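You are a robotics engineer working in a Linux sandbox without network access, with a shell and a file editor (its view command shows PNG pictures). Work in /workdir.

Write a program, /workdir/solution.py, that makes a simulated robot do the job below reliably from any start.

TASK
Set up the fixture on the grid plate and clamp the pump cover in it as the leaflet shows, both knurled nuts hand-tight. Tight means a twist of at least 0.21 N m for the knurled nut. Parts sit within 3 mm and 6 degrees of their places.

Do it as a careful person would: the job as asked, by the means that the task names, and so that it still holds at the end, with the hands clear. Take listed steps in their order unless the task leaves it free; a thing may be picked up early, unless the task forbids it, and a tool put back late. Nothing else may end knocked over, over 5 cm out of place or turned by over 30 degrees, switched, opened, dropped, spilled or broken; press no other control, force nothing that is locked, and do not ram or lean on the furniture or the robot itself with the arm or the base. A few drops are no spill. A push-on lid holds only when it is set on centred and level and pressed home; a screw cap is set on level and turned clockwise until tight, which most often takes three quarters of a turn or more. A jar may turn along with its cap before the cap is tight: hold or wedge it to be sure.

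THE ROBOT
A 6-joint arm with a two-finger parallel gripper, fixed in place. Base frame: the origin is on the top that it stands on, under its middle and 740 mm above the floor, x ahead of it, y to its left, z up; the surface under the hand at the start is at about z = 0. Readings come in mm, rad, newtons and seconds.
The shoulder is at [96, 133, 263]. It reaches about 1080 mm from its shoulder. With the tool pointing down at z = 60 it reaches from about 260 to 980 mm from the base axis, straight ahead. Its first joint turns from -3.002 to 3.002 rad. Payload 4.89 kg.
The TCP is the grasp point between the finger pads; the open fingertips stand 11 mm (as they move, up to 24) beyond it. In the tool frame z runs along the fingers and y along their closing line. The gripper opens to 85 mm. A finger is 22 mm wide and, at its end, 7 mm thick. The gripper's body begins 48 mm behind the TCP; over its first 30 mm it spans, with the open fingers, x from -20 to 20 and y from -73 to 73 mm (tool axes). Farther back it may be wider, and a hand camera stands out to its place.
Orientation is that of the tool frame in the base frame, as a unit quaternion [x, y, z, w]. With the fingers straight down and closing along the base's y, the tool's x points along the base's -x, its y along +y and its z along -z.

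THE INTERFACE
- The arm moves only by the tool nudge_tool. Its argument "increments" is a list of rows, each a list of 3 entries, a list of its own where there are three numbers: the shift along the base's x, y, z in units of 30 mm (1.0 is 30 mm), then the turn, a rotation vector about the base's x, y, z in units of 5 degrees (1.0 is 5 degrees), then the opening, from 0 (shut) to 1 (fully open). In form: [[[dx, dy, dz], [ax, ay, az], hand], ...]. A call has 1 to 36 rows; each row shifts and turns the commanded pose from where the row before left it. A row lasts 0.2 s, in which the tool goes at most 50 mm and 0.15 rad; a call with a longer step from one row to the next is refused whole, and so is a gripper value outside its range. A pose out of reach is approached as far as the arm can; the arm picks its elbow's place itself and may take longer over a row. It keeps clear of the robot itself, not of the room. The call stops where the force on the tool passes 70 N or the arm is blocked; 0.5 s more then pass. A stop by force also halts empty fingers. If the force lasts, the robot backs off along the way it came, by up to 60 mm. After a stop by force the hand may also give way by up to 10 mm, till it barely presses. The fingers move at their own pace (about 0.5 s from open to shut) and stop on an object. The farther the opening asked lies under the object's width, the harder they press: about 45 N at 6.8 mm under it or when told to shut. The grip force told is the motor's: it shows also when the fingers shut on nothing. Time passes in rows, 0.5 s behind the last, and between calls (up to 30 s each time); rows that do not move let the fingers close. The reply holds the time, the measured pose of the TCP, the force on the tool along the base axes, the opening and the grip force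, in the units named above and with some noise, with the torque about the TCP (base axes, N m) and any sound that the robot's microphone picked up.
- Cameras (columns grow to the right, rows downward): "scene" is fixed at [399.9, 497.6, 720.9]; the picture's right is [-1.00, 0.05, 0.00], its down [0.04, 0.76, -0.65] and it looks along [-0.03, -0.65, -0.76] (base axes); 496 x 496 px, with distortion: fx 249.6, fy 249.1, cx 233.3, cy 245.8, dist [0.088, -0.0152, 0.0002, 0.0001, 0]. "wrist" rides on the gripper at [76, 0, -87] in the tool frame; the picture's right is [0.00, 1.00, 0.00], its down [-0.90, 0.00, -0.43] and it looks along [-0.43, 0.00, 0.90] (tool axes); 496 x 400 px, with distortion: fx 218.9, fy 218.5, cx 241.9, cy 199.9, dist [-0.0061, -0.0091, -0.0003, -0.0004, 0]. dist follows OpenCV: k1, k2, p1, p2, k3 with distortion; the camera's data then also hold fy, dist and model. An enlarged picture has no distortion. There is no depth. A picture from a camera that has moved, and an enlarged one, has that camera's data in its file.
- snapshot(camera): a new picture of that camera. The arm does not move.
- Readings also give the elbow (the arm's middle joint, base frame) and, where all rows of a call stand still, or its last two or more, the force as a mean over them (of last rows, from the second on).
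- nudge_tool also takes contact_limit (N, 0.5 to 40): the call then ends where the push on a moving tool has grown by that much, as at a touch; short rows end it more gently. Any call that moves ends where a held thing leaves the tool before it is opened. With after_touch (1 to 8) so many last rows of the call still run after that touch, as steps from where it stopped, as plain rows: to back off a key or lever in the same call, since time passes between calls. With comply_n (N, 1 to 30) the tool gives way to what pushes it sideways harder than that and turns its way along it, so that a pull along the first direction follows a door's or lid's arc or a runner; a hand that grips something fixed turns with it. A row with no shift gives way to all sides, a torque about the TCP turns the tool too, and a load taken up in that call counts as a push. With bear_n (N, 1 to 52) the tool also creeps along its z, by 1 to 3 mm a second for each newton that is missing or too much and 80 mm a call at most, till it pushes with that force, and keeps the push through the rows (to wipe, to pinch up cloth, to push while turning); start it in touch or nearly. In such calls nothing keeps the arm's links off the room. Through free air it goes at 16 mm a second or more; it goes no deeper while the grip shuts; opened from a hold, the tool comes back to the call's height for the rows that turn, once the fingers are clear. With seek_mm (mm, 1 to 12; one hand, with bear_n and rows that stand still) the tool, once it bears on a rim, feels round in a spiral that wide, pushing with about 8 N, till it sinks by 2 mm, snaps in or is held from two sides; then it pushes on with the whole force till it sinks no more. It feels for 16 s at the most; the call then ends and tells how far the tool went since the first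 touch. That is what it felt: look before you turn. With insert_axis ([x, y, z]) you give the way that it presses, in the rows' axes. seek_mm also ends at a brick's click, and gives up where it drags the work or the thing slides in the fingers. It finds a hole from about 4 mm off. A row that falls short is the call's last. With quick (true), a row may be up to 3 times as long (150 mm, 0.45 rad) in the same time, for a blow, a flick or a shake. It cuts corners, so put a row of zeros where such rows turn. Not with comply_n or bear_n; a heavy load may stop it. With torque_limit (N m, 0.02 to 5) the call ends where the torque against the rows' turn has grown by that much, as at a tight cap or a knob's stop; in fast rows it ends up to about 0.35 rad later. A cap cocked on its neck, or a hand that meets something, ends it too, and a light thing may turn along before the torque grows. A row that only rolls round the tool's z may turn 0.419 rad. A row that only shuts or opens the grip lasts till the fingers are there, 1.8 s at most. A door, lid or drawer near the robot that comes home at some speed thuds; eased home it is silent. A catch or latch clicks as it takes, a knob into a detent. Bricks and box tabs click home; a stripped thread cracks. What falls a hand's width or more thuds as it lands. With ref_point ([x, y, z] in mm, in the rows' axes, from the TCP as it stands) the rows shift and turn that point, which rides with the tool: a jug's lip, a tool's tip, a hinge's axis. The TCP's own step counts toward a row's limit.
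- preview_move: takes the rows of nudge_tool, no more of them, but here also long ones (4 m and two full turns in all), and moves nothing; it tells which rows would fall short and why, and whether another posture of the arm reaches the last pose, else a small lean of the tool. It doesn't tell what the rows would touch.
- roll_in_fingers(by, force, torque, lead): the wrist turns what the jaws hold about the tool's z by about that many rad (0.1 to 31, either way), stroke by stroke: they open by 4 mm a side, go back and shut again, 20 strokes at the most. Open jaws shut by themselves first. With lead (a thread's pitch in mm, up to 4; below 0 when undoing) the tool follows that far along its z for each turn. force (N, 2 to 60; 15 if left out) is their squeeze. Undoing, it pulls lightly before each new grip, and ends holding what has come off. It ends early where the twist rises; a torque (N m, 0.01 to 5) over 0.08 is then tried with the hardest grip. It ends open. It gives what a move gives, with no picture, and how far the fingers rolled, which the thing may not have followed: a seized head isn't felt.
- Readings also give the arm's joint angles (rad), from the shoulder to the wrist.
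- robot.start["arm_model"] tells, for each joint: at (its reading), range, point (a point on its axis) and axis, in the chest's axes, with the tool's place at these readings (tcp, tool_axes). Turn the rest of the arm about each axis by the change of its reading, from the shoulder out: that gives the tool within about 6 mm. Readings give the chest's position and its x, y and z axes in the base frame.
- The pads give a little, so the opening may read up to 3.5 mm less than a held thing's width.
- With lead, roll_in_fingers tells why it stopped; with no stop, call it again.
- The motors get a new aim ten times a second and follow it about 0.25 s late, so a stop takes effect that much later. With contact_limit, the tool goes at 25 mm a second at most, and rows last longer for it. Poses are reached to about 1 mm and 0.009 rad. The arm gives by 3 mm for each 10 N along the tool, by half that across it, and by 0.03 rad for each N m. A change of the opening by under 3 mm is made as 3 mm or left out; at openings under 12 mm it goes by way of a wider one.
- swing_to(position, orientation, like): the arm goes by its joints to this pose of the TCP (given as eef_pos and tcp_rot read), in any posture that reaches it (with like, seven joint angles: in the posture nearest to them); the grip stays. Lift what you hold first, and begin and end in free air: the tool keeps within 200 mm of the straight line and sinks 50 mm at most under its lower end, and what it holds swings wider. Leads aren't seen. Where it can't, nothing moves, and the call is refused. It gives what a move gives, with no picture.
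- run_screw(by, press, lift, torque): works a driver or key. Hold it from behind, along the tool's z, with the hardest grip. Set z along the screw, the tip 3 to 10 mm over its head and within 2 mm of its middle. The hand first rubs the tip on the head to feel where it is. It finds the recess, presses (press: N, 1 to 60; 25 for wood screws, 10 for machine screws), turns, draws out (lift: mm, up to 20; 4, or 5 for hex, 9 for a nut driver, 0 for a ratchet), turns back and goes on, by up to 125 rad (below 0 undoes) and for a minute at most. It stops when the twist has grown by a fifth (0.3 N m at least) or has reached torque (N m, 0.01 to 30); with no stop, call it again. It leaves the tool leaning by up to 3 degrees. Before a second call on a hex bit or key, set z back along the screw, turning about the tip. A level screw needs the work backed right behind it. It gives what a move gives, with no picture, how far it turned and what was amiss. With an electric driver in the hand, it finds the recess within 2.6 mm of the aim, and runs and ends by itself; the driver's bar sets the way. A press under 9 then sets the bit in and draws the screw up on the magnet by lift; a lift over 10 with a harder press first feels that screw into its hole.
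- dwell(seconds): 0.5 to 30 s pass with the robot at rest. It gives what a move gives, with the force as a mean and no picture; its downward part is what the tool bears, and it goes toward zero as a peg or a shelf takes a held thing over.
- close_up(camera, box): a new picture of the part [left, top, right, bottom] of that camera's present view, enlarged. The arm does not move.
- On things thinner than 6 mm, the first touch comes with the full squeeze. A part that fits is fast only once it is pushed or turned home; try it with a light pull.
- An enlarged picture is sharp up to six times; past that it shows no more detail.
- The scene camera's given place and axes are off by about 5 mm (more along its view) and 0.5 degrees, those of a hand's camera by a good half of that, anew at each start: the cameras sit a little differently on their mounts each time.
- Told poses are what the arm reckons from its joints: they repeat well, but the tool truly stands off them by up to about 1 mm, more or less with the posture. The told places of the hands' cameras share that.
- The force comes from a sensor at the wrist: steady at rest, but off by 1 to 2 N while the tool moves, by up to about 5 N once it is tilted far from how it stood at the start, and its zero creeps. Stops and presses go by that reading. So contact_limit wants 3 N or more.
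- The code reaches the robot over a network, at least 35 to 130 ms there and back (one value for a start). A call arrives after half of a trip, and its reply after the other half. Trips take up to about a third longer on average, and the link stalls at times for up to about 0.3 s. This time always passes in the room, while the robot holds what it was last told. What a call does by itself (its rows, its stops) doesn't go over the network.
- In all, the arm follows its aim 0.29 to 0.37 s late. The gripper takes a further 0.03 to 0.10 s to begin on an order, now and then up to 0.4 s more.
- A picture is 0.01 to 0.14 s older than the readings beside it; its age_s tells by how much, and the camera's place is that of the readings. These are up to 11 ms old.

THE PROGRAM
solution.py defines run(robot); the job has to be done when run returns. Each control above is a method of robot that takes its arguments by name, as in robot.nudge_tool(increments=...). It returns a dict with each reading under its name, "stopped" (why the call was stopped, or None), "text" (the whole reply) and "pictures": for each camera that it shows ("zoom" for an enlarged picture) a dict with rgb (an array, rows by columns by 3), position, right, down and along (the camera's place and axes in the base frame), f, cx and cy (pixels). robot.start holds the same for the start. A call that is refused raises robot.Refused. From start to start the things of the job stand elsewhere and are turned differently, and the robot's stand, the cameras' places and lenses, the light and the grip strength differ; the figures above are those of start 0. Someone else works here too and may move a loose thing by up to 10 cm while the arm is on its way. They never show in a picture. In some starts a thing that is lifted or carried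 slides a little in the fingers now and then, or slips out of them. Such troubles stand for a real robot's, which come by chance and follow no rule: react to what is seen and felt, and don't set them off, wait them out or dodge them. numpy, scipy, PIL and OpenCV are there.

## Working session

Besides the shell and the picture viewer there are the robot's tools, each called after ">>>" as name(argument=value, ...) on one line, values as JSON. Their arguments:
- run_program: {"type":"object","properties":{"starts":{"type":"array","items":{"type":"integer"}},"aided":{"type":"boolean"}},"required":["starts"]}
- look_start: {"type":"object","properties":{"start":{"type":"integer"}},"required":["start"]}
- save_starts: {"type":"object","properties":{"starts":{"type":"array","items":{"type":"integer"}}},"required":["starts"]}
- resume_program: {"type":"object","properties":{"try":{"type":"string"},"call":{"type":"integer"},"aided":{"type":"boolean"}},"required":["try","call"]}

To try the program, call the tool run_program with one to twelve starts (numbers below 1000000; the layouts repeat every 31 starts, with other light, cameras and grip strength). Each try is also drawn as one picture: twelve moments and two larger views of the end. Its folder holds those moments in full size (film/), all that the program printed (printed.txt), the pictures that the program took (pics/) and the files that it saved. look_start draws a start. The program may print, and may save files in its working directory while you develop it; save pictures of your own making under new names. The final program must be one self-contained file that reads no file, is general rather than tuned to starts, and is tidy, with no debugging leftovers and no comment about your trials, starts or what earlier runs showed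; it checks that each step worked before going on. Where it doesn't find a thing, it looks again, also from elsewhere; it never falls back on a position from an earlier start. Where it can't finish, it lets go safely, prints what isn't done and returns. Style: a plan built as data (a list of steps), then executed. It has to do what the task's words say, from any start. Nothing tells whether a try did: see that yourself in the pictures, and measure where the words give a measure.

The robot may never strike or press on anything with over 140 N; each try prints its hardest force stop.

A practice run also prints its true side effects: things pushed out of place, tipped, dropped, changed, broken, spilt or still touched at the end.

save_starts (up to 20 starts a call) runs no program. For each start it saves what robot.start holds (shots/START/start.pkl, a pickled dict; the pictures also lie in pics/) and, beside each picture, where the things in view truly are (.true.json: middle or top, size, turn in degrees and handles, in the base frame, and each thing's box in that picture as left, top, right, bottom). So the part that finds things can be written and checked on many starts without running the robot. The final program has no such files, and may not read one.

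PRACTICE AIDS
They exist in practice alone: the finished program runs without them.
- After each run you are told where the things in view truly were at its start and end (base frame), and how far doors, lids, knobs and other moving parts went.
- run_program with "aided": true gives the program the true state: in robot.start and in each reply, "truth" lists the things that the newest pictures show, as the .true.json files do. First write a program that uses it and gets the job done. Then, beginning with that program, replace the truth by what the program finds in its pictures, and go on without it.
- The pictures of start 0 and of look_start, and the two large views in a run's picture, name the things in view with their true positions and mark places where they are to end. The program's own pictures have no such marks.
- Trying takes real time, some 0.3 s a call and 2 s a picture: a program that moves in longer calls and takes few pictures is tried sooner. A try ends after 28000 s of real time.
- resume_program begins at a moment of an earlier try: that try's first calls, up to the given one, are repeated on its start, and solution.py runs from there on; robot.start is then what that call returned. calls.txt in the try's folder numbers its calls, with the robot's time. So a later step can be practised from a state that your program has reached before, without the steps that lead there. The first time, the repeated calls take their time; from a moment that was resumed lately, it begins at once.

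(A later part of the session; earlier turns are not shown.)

```bash
cd /workdir; ls; wc -l src/*.py; cat src/00_head.py src/05_debug.py src/10_geom.py src/20_things.py
```

```text
build.sh
dev
pics
runs
shots
solution.py
src
start0
   43 src/00_head.py
   15 src/05_debug.py
  175 src/10_geom.py
   67 src/20_things.py
  150 src/30_arm.py
  237 src/40_eye.py
  233 src/50_cell.py
  920 total
"""Set up the pump cover fixture on the grid plate and clamp the cover in it.

Lengths are in mm and angles in rad. A pose is a 4 x 4 matrix. The plate's frame has its
origin in the middle of its top face, x to the right and y to the back as the leaflet draws
it (the labelled side is the front). A part's frame has its origin under its middle, z up.
"""
from collections import namedtuple
from itertools import product

import cv2
import numpy as np
from scipy.optimize import least_squares
from scipy.spatial.transform import Rotation

UP = np.array([0.0, 0.0, 1.0])
DEG = np.pi / 180

# ---------------------------------------------------------------- the plan

Step = namedtuple("Step", "action kind seat yaw")

PLAN = [
    Step("fit", "rest pad", (-40, 40, -14), 0),
    Step("fit", "rest pad", (40, -40, -14), 0),
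    Step("fit", "locating pin", (40, 40, -14), 0),
    Step("fit", "locating pin", (-40, -40, -14), 0),
    Step("fit", "pump cover", (0, 0, 14), 0),
    Step("fit", "heel post", (-120, 0, -14), 0),
    Step("fit", "heel post", (120, 0, -14), 0),
    Step("fit", "clamp strap", (-86, 0, 28), 0),
    Step("fit", "clamp strap", (86, 0, 28), np.pi),
    Step("fit", "thick washer", (-80, 0, 40), 0),
    Step("fit", "thick washer", (80, 0, 40), 0),
    Step("screw", "knurled nut", (-80, 0, 46), 0),
    Step("screw", "knurled nut", (80, 0, 46), 0),
    Step("fit", "datum ball", (120, -40, -14), 0),
]


class Trouble(Exception):
    """A move or a check went wrong."""


DEBUG = True
import pickle as _pk
_views = []
def keep_view(view, reply):
    _views.append(dict(pic=reply["pictures"]["zoom"], mount=view.eye.mount, opening=view.opening, truth=reply.get("truth"), corr=view.eye.correction, time=view.eye.arm.state["time"]))
    view.index = len(_views) - 1
    view.truth = reply.get("truth")
    _pk.dump(_views[-1], open("view%03d.pkl" % view.index, "wb"))
def log(*a):
    with open("log.txt", "a") as f:
        print(*[np.round(np.float64(x), 2).tolist() if isinstance(x, (np.ndarray, float, np.floating)) else x for x in a], file=f)
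say = log
def pp(T):
    return np.r_[T[:3, 3], np.degrees(rotvec(T))].round(2).tolist()

# ---------------------------------------------------------------- geometry

def pose(place=(0, 0, 0), turn=(0, 0, 0)):
    """The pose with that place and that rotation vector."""
    matrix = np.eye(4)
    matrix[:3, :3] = Rotation.from_rotvec(turn).as_matrix()
    matrix[:3, 3] = place
    return matrix


def upright(place, yaw=0.0):
    return pose(place, yaw * UP)


def inverse(matrix):
    return np.linalg.inv(matrix)


def carry(matrix, points):
    """Points of a frame, in the frame that its pose is given in."""
    return np.asarray(points, float) @ matrix[:3, :3].T + matrix[:3, 3]


def shifted(matrix, by):
    return pose(by) @ matrix


def turned(matrix, turn, about):
    return pose(about, turn) @ pose(-np.asarray(about, float)) @ matrix


def rotvec(matrix):
    return Rotation.from_matrix(matrix[:3, :3]).as_rotvec()


def unit(vectors):
    return vectors / (np.linalg.norm(vectors, axis=-1, keepdims=True) + 1e-12)


def swing(start, end):
    """The rotation vector that takes one direction to another by the shortest way."""
    normal = np.cross(start, end)
    return unit(normal) * np.arctan2(np.linalg.norm(normal), np.dot(start, end))


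def wrap(angle):
    return (angle + np.pi) % (2 * np.pi) - np.pi


def yaw_of(matrix):
    return np.arctan2(matrix[1, 0], matrix[0, 0])


def tilt_of(matrix):
    return np.arccos(np.clip(matrix[2, 2], -1, 1))


def hand_pose(place, yaw, lean=0.0):
    """Fingers down and the camera on the side away from yaw; a lean lifts the camera."""
    return upright(place, yaw) @ pose(turn=(0, np.pi + lean, 0))


def ring(centre, radius, spacing=1.5):
    """Points and tangents (n x 2 x 3) of a level circle."""
    count = int(np.clip(2 * np.pi * radius / spacing, 16, 64))
    angle = np.linspace(0, 2 * np.pi, count, endpoint=False)
    out = np.c_[np.cos(angle), np.sin(angle), 0 * angle]
    return np.stack([np.asarray(centre) + radius * out, np.cross(UP, out)], 1)


def line(start, end, spacing=1.5):
    """Points and tangents (n x 2 x 3) of a straight edge."""
    start, way = np.asarray(start, float), np.subtract(end, start)
    count = int(np.clip(np.linalg.norm(way) / spacing, 1, 40))
    points = start + np.outer((np.arange(count) + 0.5) / count, way)
    return np.stack([points, np.tile(unit(way), (count, 1))], 1)


def loop(corners):
    return np.concatenate([line(a, b) for a, b in zip(corners, np.roll(corners, -1, 0))])


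def octagon(x, y, cut):
    return [(x, cut - y), (x, y - cut), (x - cut, y), (cut - x, y),
            (-x, y - cut), (-x, cut - y), (cut - x, -y), (x - cut, -y)]


class Shape:
    """A solid made of a turned profile, a flat convex slab and a ball, less its holes.

    profile: (radius, z) from the foot up; slab: (corners anticlockwise, bottom, top);
    holes: (x, y, radius, z of the mouth); ball: (radius, z).
    """

    def __init__(self, profile=None, slab=None, holes=(), ball=None, chamfer=0.8):
        self.profile = None if profile is None else np.array(profile, float)
        self.slab, self.holes, self.ball = slab, holes, ball
        creases = [ring((0, 0, z), r) for r, z in profile or ()]
        if slab:
            corners = np.array(slab[0], float)
            self.sides = unit(np.roll(corners, -1, 0) - corners) @ [[0, -1], [1, 0]]
            self.reach = (self.sides * corners).sum(1)
            before = np.roll(self.sides, 1, 0)
            mitre = (self.sides + before) / (1 + (self.sides * before).sum(1))[:, None]
            for inset, z in ((0, slab[1]), (0, slab[2] - chamfer), (chamfer, slab[2])):
                creases.append(loop(np.c_[corners - inset * mitre, np.full(len(corners), z)]))
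        for x, y, r, z in holes:
            creases += [ring((x, y, z - chamfer), r), ring((x, y, z), r + chamfer)]
        self.chamfer = chamfer
        self.creases = np.concatenate(creases)
        self.cloud = np.concatenate([self.creases[::2, 0], *self._skin()])
        self.height = self.cloud[:, 2].max()
        self.middle = np.array([0, 0, (self.cloud[:, 2].min() + self.height) / 2])
        self.radius = np.linalg.norm(self.cloud - self.middle, axis=1).max()

    def _skin(self):
        """Points on the faces between the creases."""
        if self.profile is not None:
            for z in np.arange(self.profile[0, 1] + 4, self.profile[-1, 1], 6):
                yield ring((0, 0, z), self._girth(z), 4)[:, 0]
        if self.slab:
            low, high = np.min(self.slab[0], 0), np.max(self.slab[0], 0)
            step = max(8, (high - low).max() / 24)
            grid = np.array(list(product(*(np.arange(a, b, step) for a, b in zip(low, high)))))
            grid = grid[(grid @ self.sides.T <= self.reach).all(1)]
            yield np.c_[grid, np.full(len(grid), self.slab[2])]
        if self.ball:
            radius, z = self.ball
            for angle in (-0.7, 0, 0.7, 1.5):
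                yield ring((0, 0, z + radius * np.sin(angle)), radius * np.cos(angle), 4)[:, 0]

    def _girth(self, z):
        heights = self.profile[:, 1] + 1e-6 * np.arange(len(self.profile))
        return np.interp(z, heights, self.profile[:, 0], left=0, right=0)

    def contains(self, points, skin=0.05):
        xy, z = points[..., :2], points[..., 2]
        solid = np.zeros(z.shape, bool)
        if self.profile is not None:
            solid |= np.linalg.norm(xy, axis=-1) < self._girth(z) - skin
        if self.slab:
            inset = skin + np.maximum(0, z - self.slab[2] + self.chamfer)
            solid |= (((xy @ self.sides.T - self.reach).max(-1) < -inset)
                      & (z > self.slab[1]) & (z < self.slab[2]))
        if self.ball:
            solid |= np.linalg.norm(points - self.ball[1] * UP, axis=-1) < self.ball[0] - skin
        for x, y, r, mouth in self.holes:
            flare = np.clip(z - mouth + self.chamfer, 0, self.chamfer)
            solid &= np.linalg.norm(xy - (x, y), axis=-1) > r + flare + skin
        return solid

    def _limbs(self, eye):
        """Where the round faces turn away from the eye."""
        if self.profile is not None:
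            bearing, distance = np.arctan2(eye[1], eye[0]), np.hypot(*eye[:2]) + 1e-9
            for (r0, z0), (r1, z1) in zip(self.profile, self.profile[1:]):
                if z1 - z0 > 2:
                    cosine = (r0 + (r1 - r0) / (z1 - z0) * (eye[2] - z0)) / distance
                    for side in (-1, 1) if abs(cosine) < 0.9 else ():
                        angle = bearing + side * np.arccos(cosine)
                        out = np.array([np.cos(angle), np.sin(angle), 0])
                        yield line(r0 * out + z0 * UP, r1 * out + z1 * UP, 2)
        if self.ball:
            centre = self.ball[1] * UP
            facing = pose(turn=swing(UP, unit(eye - centre)))[:3, :3]
            yield ring((0, 0, 0), self.ball[0]) @ facing.T + [centre, (0, 0, 0)]

    def edges(self, eye):
        """Points and tangents of the edges that can be seen from eye."""
        edges = np.concatenate([self.creases, *self._limbs(eye)])
        steps = np.geomspace(0.3, 60, 20)[:, None]
        rays = edges[:, :1] + unit(eye - edges[:, :1]) * steps
        return edges[~self.contains(rays).any(1)]


# ---------------------------------------------------------------- the things

PLATE_THICK = 22
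STUD_TOP = 55
THREAD_PITCH = 1.25
STUDS = [(-80, 0, 0), (80, 0, 0)]
GRID = np.array([(x, y, 0) for x in range(-120, 121, 40) for y in (-40, 0, 40)
                 if (x, y, 0) not in STUDS], float)
PLATE = Shape(slab=(octagon(145, 65, 4), -PLATE_THICK, 0),
              holes=[(x, y, 6.2, 0) for x, y, _ in GRID], chamfer=0.9)
GRID_RIMS = np.concatenate([ring(hole - depth * UP, radius) for hole in GRID
                            for radius, depth in ((6.2, 0.9), (7.1, 0))])
STUD = Shape([(7.5, 0), (7.5, 6), (4, 6), (4, STUD_TOP - 2), (3, STUD_TOP)])

# width: across the grip; grip: where the fingertips' middle goes, in the part's frame;
# entry: how far over its seat the part first meets the fixture;
# repeat: the turn after which it looks the same (0 for round parts).
Kind = namedtuple("Kind", "shape width grip entry repeat")

KINDS = {
    "rest pad": Kind(
        Shape([(4.5, 0), (5.5, 1.2), (5.5, 14), (10, 14), (10, 27), (9, 28)]),
        20, (0, 0, 16.5), 14, 0),
    "locating pin": Kind(
        Shape([(4.7, 0), (5.9, 1.5), (5.9, 14), (10, 14), (10, 28), (5, 28), (5, 37), (3.3, 40)]),
        20, (0, 0, 16.5), 14, 0),
    "heel post": Kind(
        Shape([(4.5, 0), (5.4, 1.2), (5.4, 14), (10, 14), (10, 42), (4, 42), (4, 48), (2.3, 51)]),
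        20, (0, 0, 21), 14, 0),
    "datum ball": Kind(
        Shape([(4.9, 0), (5.9, 1.2), (5.9, 14), (9, 14), (9, 24), (3.9, 24), (3.9, 35)],
              ball=(8, 42)),
        18, (0, 0, 16), 14, 0),
    "pump cover": Kind(
        Shape([(21, 14), (21, 33), (20, 34)], (octagon(55, 55, 8), 0, 14),
              [(40, 40, 5.3, 14), (-40, -40, 5.3, 14), (40, -40, 3.2, 14), (-40, 40, 3.2, 14),
               (0, 0, 11, 34)]),
        42, (0, 0, 16.5), 12, np.pi),
    "clamp strap": Kind(
        Shape(slab=([(-46, -12), (32, -12), (46, -6), (46, 6), (32, 12), (-46, 12)], 0, 12),
              holes=[(6, 0, 4.7, 12), (-34, 0, 4.7, 12)]),
        24, (0, 0, 2.5), STUD_TOP - 28, 2 * np.pi),
    "thick washer": Kind(
        Shape([(11, 0), (11, 5.4), (10.4, 6)], holes=[(0, 0, 4.25, 6)], chamfer=0.6),
        22, (0, 0, 0.8), STUD_TOP - 40, 0),
    "knurled nut": Kind(
        Shape([(10, 0), (10, 4), (15.7, 4), (15.7, 17.2), (15.1, 18)], holes=[(0, 0, 4.1, 18)],
              chamfer=0.3),
        31.5, (0, 0, 4), STUD_TOP - 46, 0),
}


class Thing:
    """A part, where it was last seen."""

    def __init__(self, name, at):
        self.name, self.kind, self.shape, self.at = name, KINDS[name], KINDS[name].shape, at

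    @property
    def middle(self):
        return carry(self.at, self.shape.middle)

    @property
    def cloud(self):
        return carry(self.at, self.shape.cloud)
```

```bash
cd /workdir; cat src/30_arm.py src/40_eye.py
```

```text
# ---------------------------------------------------------------- the arm

FULL_OPENING = 85.0


def fingertip(opening):
    """How far the fingertips stand beyond the TCP: they move on an arc."""
    return np.sqrt(57.15 ** 2 - (opening / 2 - 4.9) ** 2) - 32.6


def hand_boxes(opening):
    """Boxes (low, high) in the tool's frame round the +y half of the hand, fingers first."""
    tip, y = fingertip(opening), opening / 2
    return np.array([[(-11, y, tip - 16), (11, y + 8, tip)],
                     [(-11, y, tip - 38), (11, y + 16, tip - 16)],
                     [(-20, y, tip - 72), (20, y + 32, tip - 38)],
                     [(-20, 0, -100), (20, 70, -45)],
                     [(-45, 0, -200), (45, 45, -70)],
                     [(40, 0, -122), (100, 18, -80)],
                     [(-66, 0, -122), (-38, 22, -72)]])


def box_gap(points, boxes):
    """The least distance of the points from the boxes and their mirror images in y."""
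    folded = np.c_[points[:, 0], np.abs(points[:, 1]), points[:, 2]][:, None]
    out = np.maximum(boxes[:, 0] - folded, folded - boxes[:, 1])
    gaps = np.linalg.norm(np.maximum(out, 0), axis=-1) + np.minimum(out.max(-1), 0)
    return gaps.min(initial=np.inf)


def rod_gap(points, start, end, radius):
    way = end - start
    along = np.clip((points - start) @ way / (way @ way), 0, 1)
    return np.linalg.norm(points - start - np.outer(along, way), axis=1).min(initial=np.inf) - radius


Posture = namedtuple("Posture", "pan roll rods")


class Arm:
    """The robot's controls, and the geometry of its links."""

    def __init__(self, robot):
        self.robot, self.state = robot, robot.start
        self.grip = self.state["opening"]
        model = robot.start["arm_model"]
        axes = np.array(robot.start["chest axes"])
        points = np.array(model["point"]) @ axes + robot.start["chest position"]
        tcp = np.array(model["tcp"]) @ axes + robot.start["chest position"]
        across, length = np.array(model["axis"][1]) @ axes, np.linalg.norm
        self.base = points[0]
        self.offsets = (points[[3, 5]] - self.base) @ across
        self.upper = length(np.cross(points[3] - points[1], across))
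        self.fore = length(points[4] - points[3])
        self.reach = (tcp - points[5]) @ (np.array(model["axis"][6]) @ axes)
        self.wrist = abs((tcp - points[5]) @ (np.array(model["axis"][5]) @ axes))
        self.roll_limit = model["range"][6][1] - 0.05

    def call(self, control, **arguments):
        self.state = getattr(self.robot, control)(**arguments)
        if DEBUG:
            s = self.state
            log('     ', control, {k: v for k, v in arguments.items() if k != 'increments'}, s['time'], s['eef_pos'], s['contact_force'], s['opening'], s['stopped'] or '', [l for l in s['text'].split('\n') if not l.startswith(('time','eef','tcp','contact_f','ft_t','opening','finger_f','joint','elbow','chest','stopped'))] or '')
        return self.state

    @property
    def at(self):
        return pose(self.state["eef_pos"], Rotation.from_quat(self.state["tcp_rot"]).as_rotvec())

    @property
    def opening(self):
        return self.state["opening"]

    def posture(self, tool):
        """How the arm stands with the tool at that pose, or None if it can't."""
        knuckle = tool[:3, 3] - self.reach * tool[:3, 2]
        x, y, _ = knuckle - self.base
        if np.hypot(x, y) < self.offsets[1] + 60:
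            return None
        pan = np.arctan2(y, x) - np.arcsin(self.offsets[1] / np.hypot(x, y))
        across = np.array([-np.sin(pan), np.cos(pan), 0])
        ahead = unit(np.cross(tool[:3, 2], across))
        wrist = knuckle - self.wrist * ahead
        fore_end = wrist - (self.offsets[1] - self.offsets[0]) * across
        shoulder = self.base + self.offsets[0] * across
        span = np.linalg.norm(fore_end - shoulder)
        if not 170 < span < self.upper + self.fore - 8:
            return None
        along = (span ** 2 + self.upper ** 2 - self.fore ** 2) / (2 * span)
        way = (fore_end - shoulder) / span
        elbow = shoulder + along * way + np.sqrt(self.upper ** 2 - along ** 2) * np.cross(way, across)
        roll = np.arctan2(ahead @ tool[:3, 1], -ahead @ tool[:3, 0])
        rods = [(elbow, fore_end, 44), (fore_end - 22 * across, wrist, 46),
                (wrist - 20 * ahead, knuckle, 46),
                (knuckle - 20 * tool[:3, 2], knuckle + 100 * tool[:3, 2], 46)]
        return Posture(pan, roll, rods) if abs(roll) < self.roll_limit else None

    def path(self, goal, start=None, stride=40.0):
        """Poses on the straight way to goal, turning the way round that the wrist allows."""
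        start = self.at if start is None else start
        leans = [swing(-UP, tool[:3, 2]) for tool in (start, goal)]
        yaws = [yaw_of(pose(turn=-lean) @ tool) + np.pi for lean, tool in zip(leans, (start, goal))]
        turn, before, after = wrap(yaws[1] - yaws[0]), self.posture(start), self.posture(goal)
        if after is None:
            raise Trouble("a pose is out of the arm's reach")
        if before is not None:
            allowed = wrap(after.pan - before.pan) - (after.roll - before.roll)
            turn = allowed + wrap(turn - allowed)
        way = goal[:3, 3] - start[:3, 3]
        angle = np.hypot(turn, np.linalg.norm(leans[1] - leans[0]))
        count = int(np.ceil(max(np.linalg.norm(way) / stride, angle / 0.13, 1)))
        return [pose(start[:3, 3] + t * way, leans[0] + t * (leans[1] - leans[0]))
                @ hand_pose((0, 0, 0), yaws[0] + t * turn) for t in np.linspace(0, 1, count + 1)]

    def move(self, goal, opening=None, stride=40.0, **guard):
        """Go straight to goal. Tells whether it got there without a stop."""
        self.grip = self.grip if opening is None else opening
        poses = self.path(goal, stride=stride)
        rows = [[((b[:3, 3] - a[:3, 3]) / 30).tolist(),
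                 (rotvec(b @ inverse(a)) / (5 * DEG)).tolist(), self._hand()]
                for a, b in zip(poses, poses[1:])]
        for first in range(0, len(rows), 36):
            if self.call("nudge_tool", increments=rows[first:first + 36], **guard)["stopped"]:
                return False
        return True

    def go(self, goal, opening=None, stride=40.0):
        """A move through free air."""
        arrived = self.move(goal, opening, stride)
        if not arrived or np.linalg.norm(self.at[:3, 3] - goal[:3, 3]) > 8:
            raise Trouble("the arm was stopped on its way")

    def aim(self, goal):
        """A move through free air that ends as near to goal as the joints' play allows."""
        for _ in range(3):
            self.go(goal, stride=20)
            off = inverse(goal) @ self.at
            if np.linalg.norm(off[:3, 3]) < 0.5 and np.linalg.norm(rotvec(off)) < 0.008:
                break

    def still(self, rows=1, opening=None, **guard):
        """Rows that stand still, to work the fingers or to press."""
        self.grip = self.grip if opening is None else opening
        return self.call("nudge_tool", increments=[[[0, 0, 0], [0, 0, 0], self._hand()]] * rows,
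                         **guard)

    def _hand(self):
        return float(np.clip(self.grip / FULL_OPENING, 0, 1))


# ---------------------------------------------------------------- pictures

CLEAR_ROWS = 212  # the hand never shows in the rows of the wrist picture above this one
DIRECTIONS = 12


def camera_pose(picture):
    axes = np.transpose([picture[axis] for axis in ("right", "down", "along")])
    return pose(picture["position"], Rotation.from_matrix(axes).as_rotvec())


class View:
    """An enlarged picture of the wrist camera, with the camera's and the tool's pose."""

    def __init__(self, picture, eye, opening):
        self.eye, self.opening = eye, opening
        self.told = camera_pose(picture)
        self.tool = self.told @ inverse(eye.mount)
        self.focal, self.centre = picture["f"], np.array([picture["cx"], picture["cy"]]) - 0.5
        self.rgb = picture["rgb"].astype(np.float32)
        self.size = np.array(self.rgb.shape[1::-1])
        soft = cv2.GaussianBlur(np.sqrt((self.rgb + 2) / 255), (0, 0), 0.9)
        self.slopes = [cv2.Sobel(soft, -1, *order, scale=1 / 8) for order in ((1, 0), (0, 1))]
        self.grain = 0.002 + 2.5 * np.median(np.linalg.norm(self.slopes[0], axis=-1))
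        self._contrast = {}

    @property
    def camera(self):
        return self.told @ self.eye.correction

    def project(self, points):
        local = carry(inverse(self.camera), points)
        return local[..., :2] / np.maximum(local[..., 2:], 1) * self.focal + self.centre

    def ground(self, pixels, z):
        """Where the rays through these pixels meet the level z."""
        flat = (np.asarray(pixels, float) - self.centre) / self.focal
        rays = np.concatenate([flat, np.ones_like(flat[..., :1])], -1) @ self.camera[:3, :3].T
        origin = self.camera[:3, 3]
        return origin + rays * (z - origin[2]) / np.minimum(rays[..., 2:], -1e-3)

    def scale(self, point):
        """Pixels to a mm at that point."""
        return self.focal / carry(inverse(self.camera), point)[2]

    @staticmethod
    def sample(image, pixels):
        pixels = pixels.astype(np.float32)
        return cv2.remap(image, pixels[..., 0], pixels[..., 1], cv2.INTER_LINEAR,
                         borderMode=cv2.BORDER_REPLICATE)

    def shows(self, points, margin=2):
        """Which points lie in the picture and not behind the hand."""
        points = np.asarray(points, float)
        pixels = self.project(points)
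        inside = ((pixels > margin) & (pixels < self.size - 1 - margin)).all(-1)
        local = inverse(self.tool)
        origin = carry(local, self.camera[:3, 3])
        rays = (carry(local, points) - origin)[..., None, :] + 1e-9
        boxes = hand_boxes(self.opening + 2)[:4]
        boxes = np.concatenate([boxes, boxes * (1, -1, 1)])
        a, b = (boxes[:, 0] - origin) / rays, (boxes[:, 1] - origin) / rays
        enter, leave = np.minimum(a, b).max(-1), np.maximum(a, b).min(-1)
        return inside & ~((enter < leave) & (enter < 1) & (leave > 0)).any(-1)

    def outline(self, shape, at):
        """The shape's edges that this view shows, in the shape's frame."""
        edges = shape.edges(carry(inverse(at), self.camera[:3, 3]))
        return edges[self.shows(carry(at, edges[:, 0]))]

    def trace(self, edges, at):
        """The edges' pixels, and their normals in the picture."""
        pixels = self.project(carry(at, edges[:, 0]))
        along = unit(self.project(carry(at, edges[:, 0] + 0.1 * edges[:, 1])) - pixels)
        return pixels, along @ [[0, 1], [-1, 0]]

    def _strength(self, dx, dy, normal):
        """From 0 to 1: how clearly these slopes are those of an edge with that normal."""
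        nx, ny = normal[..., :1], normal[..., 1:]
        slope = np.maximum(np.linalg.norm(dx * nx + dy * ny, axis=-1)
                           - np.linalg.norm(dy * nx - dx * ny, axis=-1), 0)
        return slope, slope ** 2 / (slope ** 2 + self.grain ** 2)

    def snap(self, pixels, normals, reach):
        """The picture's edges near the pixels: how far along the normals, and how clear."""
        steps = np.linspace(-2.5, 2.5, 21) * reach
        probes = pixels[:, None] + steps[:, None] * normals[:, None]
        slope, clear = self._strength(*(self.sample(s, probes) for s in self.slopes),
                                      normals[:, None])
        near = np.exp(-0.5 * (steps / reach) ** 2)
        weight = (slope * clear) ** 1.5 * near + 1e-9
        return weight @ steps / weight.sum(1), (clear * near).max(1)

    def match(self, edges, at, reach):
        """The shift in pixels, up to reach, at which the edges fit best, and their score."""
        pixels, normals = self.trace(edges, at)
        sectors = np.round(np.arctan2(normals[:, 1], normals[:, 0]) / np.pi * DIRECTIONS)
        total = np.zeros((2 * reach + 1, 2 * reach + 1), np.float32)
        for (u, v), sector in zip(np.round(pixels).astype(int), sectors.astype(int) % DIRECTIONS):
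            contrast = self._contrast_map(sector)
            top, left = max(v - reach, 0), max(u - reach, 0)
            window = contrast[top:v + reach + 1, left:u + reach + 1]
            top, left = top - v + reach, left - u + reach
            total[top:top + window.shape[0], left:left + window.shape[1]] += window
        v, u = np.unravel_index(total.argmax(), total.shape)
        return np.array([u, v]) - reach, total[v, u] / max(len(pixels), 1)

    def _contrast_map(self, sector):
        if sector not in self._contrast:
            angle = sector * np.pi / DIRECTIONS
            normal = np.array([np.cos(angle), np.sin(angle)], np.float32)
            self._contrast[sector] = cv2.GaussianBlur(self._strength(*self.slopes, normal)[1],
                                                      (0, 0), 1.0)
        return self._contrast[sector]


def refine(view, shape, at, spread, reaches=(3, 2, 2, 1.5, 1.2, 1.2, 1.2), axes=np.eye(3)):
    """Fit a shape's pose to a picture's edges; gives the pose and the share that fits.

    spread: how far it may be off along and about the axes (columns), in mm and rad.
    """
    spread, change, centre, start = np.array(spread, float), np.zeros(6), carry(at, shape.middle), at

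    def moved(change):
        step = change * spread
        return shifted(turned(start, axes @ step[3:], centre), axes @ step[:3])

    for reach in reaches:
        edges = view.outline(shape, at)
        if len(edges) < 12:
            return at, 0.0
        pixels, normals = view.trace(edges, at)
        offsets, clear = view.snap(pixels, normals, reach)
        slopes = np.transpose([
            ((view.project(carry(moved(change + 0.01 * d), edges[:, 0])) - pixels) * normals).sum(1)
            for d in np.eye(6)]) / 0.01
        step = np.zeros(6)
        for _ in range(3):
            weight = clear ** 2 / (1 + ((offsets - slopes @ step) / (0.6 * reach)) ** 2) / reach ** 2
            step = np.linalg.solve(slopes.T * weight @ slopes + np.eye(6),
                                   slopes.T * weight @ offsets - change)
        change += step
        at = moved(change)
    return at, float(view.snap(*view.trace(edges, at), 1.0)[1].mean())


class Eye:
    """The wrist camera."""

    def __init__(self, arm):
        self.arm = arm
        picture = arm.robot.start["pictures"]["wrist"]
        self.mount = inverse(arm.at) @ camera_pose(picture)
        self.correction = np.eye(4)
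        self.focal, self.centre = picture["f"], np.array([picture["cx"], picture["cy"]])
        self.size = np.array(picture["rgb"].shape[1::-1], float)

    def shoot(self, low, high):
        box = np.r_[np.maximum(low, 0), np.minimum(high, self.size)]
        reply = self.arm.robot.close_up(camera="wrist", box=box.round().astype(int).tolist())
        view = View(reply["pictures"]["zoom"], self, self.arm.opening)
        if DEBUG:
            keep_view(view, reply)
        return view

    def look(self, points, margin):
        """A picture of the points and so many mm round them."""
        local = carry(inverse(self.arm.at @ self.mount @ self.correction), np.atleast_2d(points))
        depth = np.maximum(local[:, 2:], 30)
        pixels, pad = local[:, :2] / depth * self.focal + self.centre, margin * self.focal / depth
        low = np.clip((pixels - pad).min(0), 0, self.size - 1)
        high = np.clip((pixels + pad).max(0), 0, self.size - 1)
        half = self.size / 2 * np.clip(((high - low) / self.size).max(), 1 / 6, 1)
        middle = np.clip((low + high) / 2, half, self.size - half)
        return self.shoot(middle - half, middle + half)

    def stand(self, point, yaw, distance, slant=0.0, lean=0.0):
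        """The tool's pose that has point at that distance, slant off the fingers' direction."""
        tool = hand_pose((0, 0, 0), yaw, lean)
        ray = tool[:3, :3] @ (-np.sin(slant), 0, np.cos(slant))
        return shifted(tool, point - distance * ray - carry(tool, self.mount[:3, 3]))

    def calibrate(self, views, plate, top):
        """Correct the camera's mount by views of the plate, whose top is at z = top.

        Gives the plate's pose and the share of the holes' rims that fits.
        """
        def place(x):
            self.correction = pose(x[:3], x[3:6] / 300)
            return upright((x[6], x[7], top), x[8] / 100)

        x = np.r_[np.zeros(6), plate[:2, 3], 100 * yaw_of(plate)]
        for reach in (0, 3, 2, 1.5, 1.2, 1.2, 1.2):
            plate, seen = place(x), []
            for view in views:
                rims = GRID_RIMS[view.shows(carry(plate, GRID_RIMS[:, 0]))]
                pixels, normals = view.trace(rims, plate)
                if reach:
                    offsets, clear = view.snap(pixels, normals, reach)
                else:
                    shift, _ = view.match(rims, plate, int(14 * view.scale(plate[:3, 3])))
                    offsets, clear = normals @ shift, np.ones(len(rims))
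                seen.append((view, rims[:, 0], pixels, normals, offsets, clear))

            def misfit(x):
                plate = place(x)
                return np.concatenate([x[:6] / 3] + [
                    clear * (((view.project(carry(plate, points)) - pixels) * normals).sum(1) - offsets)
                    for view, points, pixels, normals, offsets, clear in seen])

            x = least_squares(misfit, x, loss="soft_l1", f_scale=0.5 * reach or 3, max_nfev=8).x
        return place(x), np.concatenate([entry[-1] for entry in seen]).mean()


def find_grid(view, z, step=2.0):
    """The pose at which the plate's holes fit the picture best, and the share that is there."""
    corners = view.ground([(0, 0), (view.size[0], 0), view.size, (0, view.size[1])], z)[:, :2]
    below = view.camera[:2, 3]
    low, high = np.maximum(corners.min(0), below - 550), np.minimum(corners.max(0), below + 550)
    x, y = np.meshgrid(*(np.arange(a, b, step) for a, b in zip(low, high)))
    pixels = view.project(np.dstack([x, y, np.full_like(x, z)]))
    light = np.log(view.sample(view.rgb.mean(2), pixels) + 8)
    around = cv2.morphologyEx(light, cv2.MORPH_CLOSE, np.ones((int(18 / step),) * 2))
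    dark = np.minimum(cv2.GaussianBlur(around - light, (0, 0), 1.0) / 0.5, 1)
    dark *= ((pixels > 0) & (pixels < view.size)).all(-1)
    spots = np.maximum(dark - 2 * cv2.blur(dark, (int(40 / step),) * 2) + 0.2, 0) * (dark > 0.3)
    margin = int(130 / step)
    spots, best = np.pad(spots, margin), (0, None)
    for yaw in np.arange(0, np.pi, 1.5 * DEG):
        offsets = np.round(carry(upright((0, 0, 0), yaw), GRID)[:, :2] / step).astype(int) + margin
        total = sum(spots[v:v + x.shape[0], u:u + x.shape[1]] for u, v in offsets) / len(GRID)
        if total.max() > best[0]:
            spot = np.unravel_index(total.argmax(), total.shape)
            best = (total.max(), upright((x[spot], y[spot], z), yaw))
    return best[1], best[0]
```

```bash
cd /workdir; cat src/50_cell.py; ls runs; ls dev; cat dev/views.py dev/odd.py
```

```text
# ---------------------------------------------------------------- the job

LEAFLET_SIZE = (420, 150, 265)
LEAFLET_CLOUD = np.array([(x, 150 * t, 265 * t) for x in np.linspace(-210, 210, 29) for t in np.linspace(0, 1, 21)])

class Job:
    def __init__(self, robot):
        self.arm = Arm(robot)
        self.eye = Eye(self.arm)
        self.loose, self.fitted = [], []
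        self.leaflet = np.zeros((0, 3))

    def find_plate(self):
        arm, eye = self.arm, self.eye
        arm.go(shifted(arm.at, UP * max(400 - arm.at[2, 3], 1)), FULL_OPENING)
        for bearing in np.radians([-15, -65, 35, -115, 85]):
            spot = arm.base * (1, 1, 0) + 440 * np.array([np.cos(bearing), np.sin(bearing), 0])
            arm.go(eye.stand(spot, bearing, 500))
            plate, share = find_grid(eye.shoot((0, 0), (eye.size[0], CLEAR_ROWS + 20)), PLATE_THICK)
            say('grid', share, pp(plate))
            if share < 0.3:
                continue
            front = yaw_of(plate) + np.pi / 2
            front = bearing + wrap(2 * (front - bearing)) / 2
            arm.go(eye.stand(plate[:3, 3], front, 400, 5 * DEG))
            plate, share = find_grid(eye.look(plate[:3, 3], 200), PLATE_THICK)
            say('grid', share, pp(plate))
            if share > 0.6:
                return plate
        raise Trouble("the grid plate was not found")

    def setup(self):
        arm, eye = self.arm, self.eye
        plate = self.find_plate()
        c = plate[:3, 3]
        views = []
        pan = arm.posture(arm.at).pan
        yaws = sorted([yaw_of(plate) + k * np.pi / 2 for k in range(4)], key=lambda y: wrap(y - pan))
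        yaws = [pan + np.clip(wrap(y - pan), -2.6, 2.6) for y in yaws]
        for yaw in yaws:
            arm.go(eye.stand(c, yaw, 250, 8 * DEG))
            views.append(eye.look(carry(plate, GRID), 12))
        for side in (1, -1):
            spot = carry(plate, (0, 65 * side, -10))
            yaw = yaw_of(plate) - side * np.pi / 2
            yaw = pan + np.clip(wrap(yaw - pan), -2.6, 2.6)
            arm.go(eye.stand(spot, yaw, 290, 32 * DEG))
            views.append(eye.look(carry(plate, [(-70, 65 * side, -20), (70, 65 * side, -20), (0, 0, 0)]), 12))
        tool = hand_pose(carry(plate, (20, 20, 0)), yaw)
        arm.go(shifted(tool, 150 * UP), 0); arm.go(shifted(tool, 32 * UP))
        arm.move(shifted(tool, 16 * UP), stride=1.5, contact_limit=5)
        top = arm.at[2, 3] - fingertip(0)
        arm.go(shifted(tool, 150 * UP), FULL_OPENING)
        plate, share = eye.calibrate(views, plate, top)
        say('calibrated', pp(plate), share, pp(eye.correction))
        marks = []
        for view, side in zip(views[-2:], (1, -1)):
            x, z = np.meshgrid(np.arange(-45, 45, 0.4), np.arange(-15, -7, 0.4))
            face = view.sample(np.log(view.rgb.mean(2) + 8), view.project(carry(plate, np.dstack([x, 0 * x + 65 * side, z]))))
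            detail = np.abs(cv2.GaussianBlur(face, (0, 0), 1.5) - cv2.GaussianBlur(face, (0, 0), 6))
            marks.append(np.median(detail))
        say('label', np.array(marks) * 100)
        if marks[0] > marks[1]:
            plate = plate @ upright((0, 0, 0), np.pi)
        self.plate = plate
        self.table = top - PLATE_THICK
        self.fixed = carry(plate, np.concatenate([PLATE.cloud] + [STUD.cloud + s for s in STUDS]))
        yaw = pan + wrap(2 * (yaw_of(plate) + np.pi / 2 - pan)) / 2
        for x, y in ((-250, -150), (0, -150), (250, -150), (250, 150), (0, 150), (-250, 150)):
            spot = carry(plate, (x, y, -20))
            g = eye.stand(spot, yaw, 440, 3 * DEG)
            if arm.posture(g) is None: say('unreachable', x, y); continue
            arm.go(g)
            self.truth(eye.shoot((122, 10), (362, 205)))
        self.truth(namedtuple('V','truth')(arm.robot.start['truth']))
        say([(t.name, pp(t.at)) for t in self.loose])

    def truth(self, view):
        for t in view.truth:
            c = np.array(t['centre'])
            if t['name'] == 'leaflet':
                yaw = np.radians(t['yaw'])
                if np.cos(yaw - yaw_of(self.plate)) < 0: yaw += np.pi
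                self.leaflet = carry(upright((c[0], c[1], 0), yaw), LEAFLET_CLOUD - (0, 96, 0))
            elif t['name'] in KINDS and not any(np.linalg.norm(c - o.middle) < 12 for o in self.loose + self.fitted):
                yaw = np.radians(t['yaw']) + (np.pi if t['name'] == 'clamp strap' else 0)
                self.loose.append(Thing(t['name'], upright((c[0], c[1], self.table + t['foot_top_z'][0]), yaw)))

    # -- room round the hand

    def obstacles(self, but=None):
        return np.concatenate([self.fixed] + [t.cloud for t in self.loose + self.fitted if t is not but])

    def room(self, tool, opening, obstacles):
        posture = self.arm.posture(tool)
        if posture is None:
            return -np.inf
        local, boxes = inverse(tool), hand_boxes(opening)
        near = obstacles[np.linalg.norm(obstacles[:, :2] - tool[:2, 3], axis=1) < 150]
        board = min(box_gap(carry(local, self.leaflet), boxes), *(rod_gap(self.leaflet, *rod) for rod in posture.rods))
        return min(box_gap(carry(local, near), boxes), board - 5)

    def seats(self, step):
        repeat = KINDS[step.kind].repeat or 15 * DEG
        return [self.plate @ upright(step.seat, step.yaw + yaw) for yaw in np.arange(0, 2 * np.pi - 0.01, repeat)]

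    def placing(self, thing, held, seats, obstacles):
        best = (-np.inf, None)
        for seat in seats:
            tool = seat @ inverse(held)
            room = self.room(tool, thing.kind.width + 10, obstacles)
            if room > -np.inf:
                best = max(best, (min(room, 12) - 0.3 * abs(self.arm.posture(tool).roll), seat), key=lambda e: e[0])
        return best

    def grasp(self, thing, step):
        kind, best = thing.kind, (-np.inf, None)
        obstacles = self.obstacles(thing)
        yaws = (0, np.pi) if thing.name == 'clamp strap' else np.arange(24) * 15 * DEG
        for lean in np.radians([0, 8, -8, 16, -16, 24, -24, 32, -32]):
            cost = 0.5 * abs(lean) / DEG
            if best[0] > 11 - cost:
                break
            for yaw in yaws:
                hold = hand_pose(kind.grip + 11 * abs(np.sin(lean)) * UP, yaw, lean) @ pose(-fingertip(kind.width) * UP)
                tool = thing.at @ hold
                room = self.room(tool, kind.width + 14, obstacles)
                if room - cost <= best[0]:
                    continue
                score = min(room, 12) - 0.3 * abs(self.arm.posture(tool).roll)
                if kind.repeat:
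                    score = min(score, self.placing(thing, inverse(hold), self.seats(step), obstacles)[0] + 3)
                best = max(best, (score - cost, hold, room, lean), key=lambda e: e[0])
        say('grasp', thing.name, best[0], best[2], best[3] / DEG)
        return best[1]

    def travel(self, goal, opening=None):
        arm = self.arm
        level = self.table + 150
        if arm.at[2, 3] < level - 1:
            arm.go(shifted(arm.at, (level - arm.at[2, 3]) * UP))
        arm.go(shifted(goal, max(level - goal[2, 3], 0) * UP), opening)
        if goal[2, 3] < level:
            arm.go(goal)

    def tell(self, view, thing, at):
        m = carry(at, thing.shape.middle)
        c = [t for t in view.truth if t['name'] == thing.name]
        if c:
            t = min(c, key=lambda t: np.linalg.norm(m - t['centre']))
            say('   view', view.index, 'truth', t['centre'], t['yaw'], t['tilt'], 'est-truth', m - t['centre'], 'tilt', tilt_of(at) / DEG)
        else: say('   view', view.index, 'no truth')

    def locate(self, thing):
        view = self.eye.look(thing.cloud, 8)
        edges = view.outline(thing.shape, thing.at)
        shift, score = view.match(edges, thing.at, int(6 * view.scale(thing.middle)))
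        at = shifted(thing.at, view.ground(view.project(thing.middle) + shift, thing.middle[2]) - thing.middle)
        at, share = refine(view, thing.shape, at, (3, 3, 0.3, 0, 0, 0.05 * bool(thing.kind.repeat)))
        say('locate', thing.name, score, share, at[:3, 3] - thing.at[:3, 3])
        self.tell(view, thing, at)
        if share > 0.4:
            thing.at = at
        return share > 0.4

    def in_hand(self, thing, held):
        view = self.eye.look(carry(self.arm.at @ held, thing.shape.cloud), 8)
        at = view.tool @ held
        middle = carry(at, thing.shape.middle)
        shift, score = view.match(view.outline(thing.shape, at), at, int(4 * view.scale(middle)))
        at = shifted(at, view.camera[:3, :2] @ shift / view.scale(middle))
        at, share = refine(view, thing.shape, at, (2, 0.5, 2, 0.01, 0.05, 0.02 * bool(thing.kind.repeat)), axes=view.tool[:3, :3])
        new = inverse(view.tool) @ at
        say('in hand', score, share, carry(new, thing.shape.middle) - carry(held, thing.shape.middle), np.degrees(rotvec(new @ inverse(held))))
        self.tell(view, thing, at)
        return new, share

    def fit(self, step):
        arm = self.arm
        seats = self.seats(step)
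        thing = min((t for t in self.loose if t.name == step.kind), key=lambda t: np.linalg.norm(t.middle - seats[0][:3, 3]))
        kind = thing.kind
        say('=====', step)
        hold = self.grasp(thing, step)
        above = (thing.shape.height - kind.grip[2] + 12) * UP
        self.travel(shifted(thing.at @ hold, above), kind.width + 14)
        if not self.locate(thing):
            self.loose.remove(thing)
            arm.go(shifted(arm.at, 150 * UP), 85)
            self.truth(self.eye.shoot((0, 0), (496, 400)))
            return self.fit(step)
        arm.aim(shifted(thing.at @ hold, above))
        arm.move(thing.at @ hold, stride=5, contact_limit=6)
        arm.still(2, 0)
        held = inverse(arm.at) @ thing.at
        self.loose.remove(thing)
        arm.go(shifted(arm.at, 20 * UP), stride=10)
        held, share = self.in_hand(thing, held)
        _, seat = self.placing(thing, held, seats, self.obstacles())
        say('placing', _)
        self.travel(shifted(seat @ inverse(held), (kind.entry + 8) * UP))
        held, share = self.in_hand(thing, held)
        if arm.opening < kind.width - 5:
            arm.go(shifted(arm.at, 250 * UP), 85)
            view = self.eye.shoot((0, 0), (496, 400))
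            say('LOST', view.index, [t for t in view.truth if t['name'] == thing.name])
            return
        goal = seat @ inverse(held)
        arm.aim(shifted(goal, (kind.entry + 3) * UP))
        arm.move(shifted(goal, -3 * UP), stride=2, contact_limit=10)
        say('depth', (inverse(seat) @ arm.at @ held)[:3, 3])
        arm.still(2, bear_n=10 if step.action == 'fit' else 4)
        say('depth', (inverse(seat) @ arm.at @ held)[:3, 3])
        if step.action == 'screw':
            for _ in range(1):
                r = arm.call('roll_in_fingers', by=4, force=20, torque=0.35, lead=THREAD_PITCH)
                say('depth', (inverse(seat) @ arm.at @ held)[:3, 3])
                if r['stopped']: break
        arm.still(1, kind.width + 10)
        arm.go(shifted(arm.at, above), stride=10)
        thing.at = seat
        self.locate(thing)
        self.fitted.append(thing)


def run(robot):
    job = Job(robot)
    job.setup()
    for step in PLAN:
        try: job.fit(step)
        except Exception as e: say('FAILED', repr(e)); job.arm.go(shifted(job.arm.at, 100 * UP), 85)
    job.travel(shifted(job.arm.at, 150 * UP), 85)
    job.eye.look(job.plate[:3, 3], 170)
002_start1
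003_start0
004_start0
005_start0
006_start0
007_start0
008_start0
008_start1
009_start0
010_start1
010_start2
010_start3
010_start4
010_start5
010_start6
010_start7
a.png
b.png
ball.png
base.py
cal0.npy
cal0.py
cover.png
dims.py
fit0.py
h-90.png
h0.png
h90.png
heel.png
m.png
mont.py
nut.png
odd.py
pad.png
pin.png
s1.png
s2.png
stud.png
t.py
tile.py
util.py
views.py
washer.png
import sys,pickle,cv2,numpy as np
d=sys.argv[1]; nc=int(sys.argv[2]); sc=float(sys.argv[3]); ims=[]
for i in sys.argv[4:]:
    a=pickle.load(open(f'{d}/view{int(i):03d}.pkl','rb'))['pic']['rgb'][:,:,::-1].copy(); cv2.putText(a,i,(5,22),0,.8,(0,255,255),2); ims.append(a)
h=max(a.shape[0] for a in ims); w=max(a.shape[1] for a in ims)
nr=-(-len(ims)//nc); im=np.zeros((nr*h,nc*w,3),np.uint8)
for i,a in enumerate(ims): im[i//nc*h:i//nc*h+a.shape[0],i%nc*w:i%nc*w+a.shape[1]]=a
cv2.imwrite('/workdir/dev/m.png',cv2.resize(im,None,fx=sc,fy=sc,interpolation=cv2.INTER_CUBIC if sc>1 else cv2.INTER_AREA))
import sys,re,ast
for d in sys.argv[1:]:
    print('#',d); step=""; cnt={}
    for l in open(d+'/log.txt'):
        l=l.rstrip(); show=False
        if l.startswith('====='): step=l.split("'")[3]; continue
        if l.startswith(('LOST','FAILED','label','calibrated','unreach')): show=True
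        elif l.startswith('grasp'):
            n=[float(x) for x in l.split()[-3:]]; show=n[1]<8 or abs(n[2])>10 or n[0]<0
        elif l.startswith('locate'):
            show=float(l.split('[')[0].split()[-1])<.65 or max(map(abs,ast.literal_eval(l[l.index('['):])))>2.2
        elif l.startswith('in hand'):
            a,b=re.findall(r'\[[^\]]*\]',l); show=max(map(abs,ast.literal_eval(a)+ast.literal_eval(b)))>1.8 or float(l.split()[3])<.6
        elif l.startswith('depth'): show=abs(ast.literal_eval(l[6:])[2])>1.2 and 'nut' not in step
        elif l.startswith('      '): show='stopped' in l and 'as was asked' not in l or "['" in l and 'mean force' not in l
        elif l.startswith('   view'): show=prev
        prev=show
        key=(step,l[:9]); cnt[key]=cnt.get(key,0)+show
        if show and cnt[key]<=3: print(step,"|",l[:200])
```

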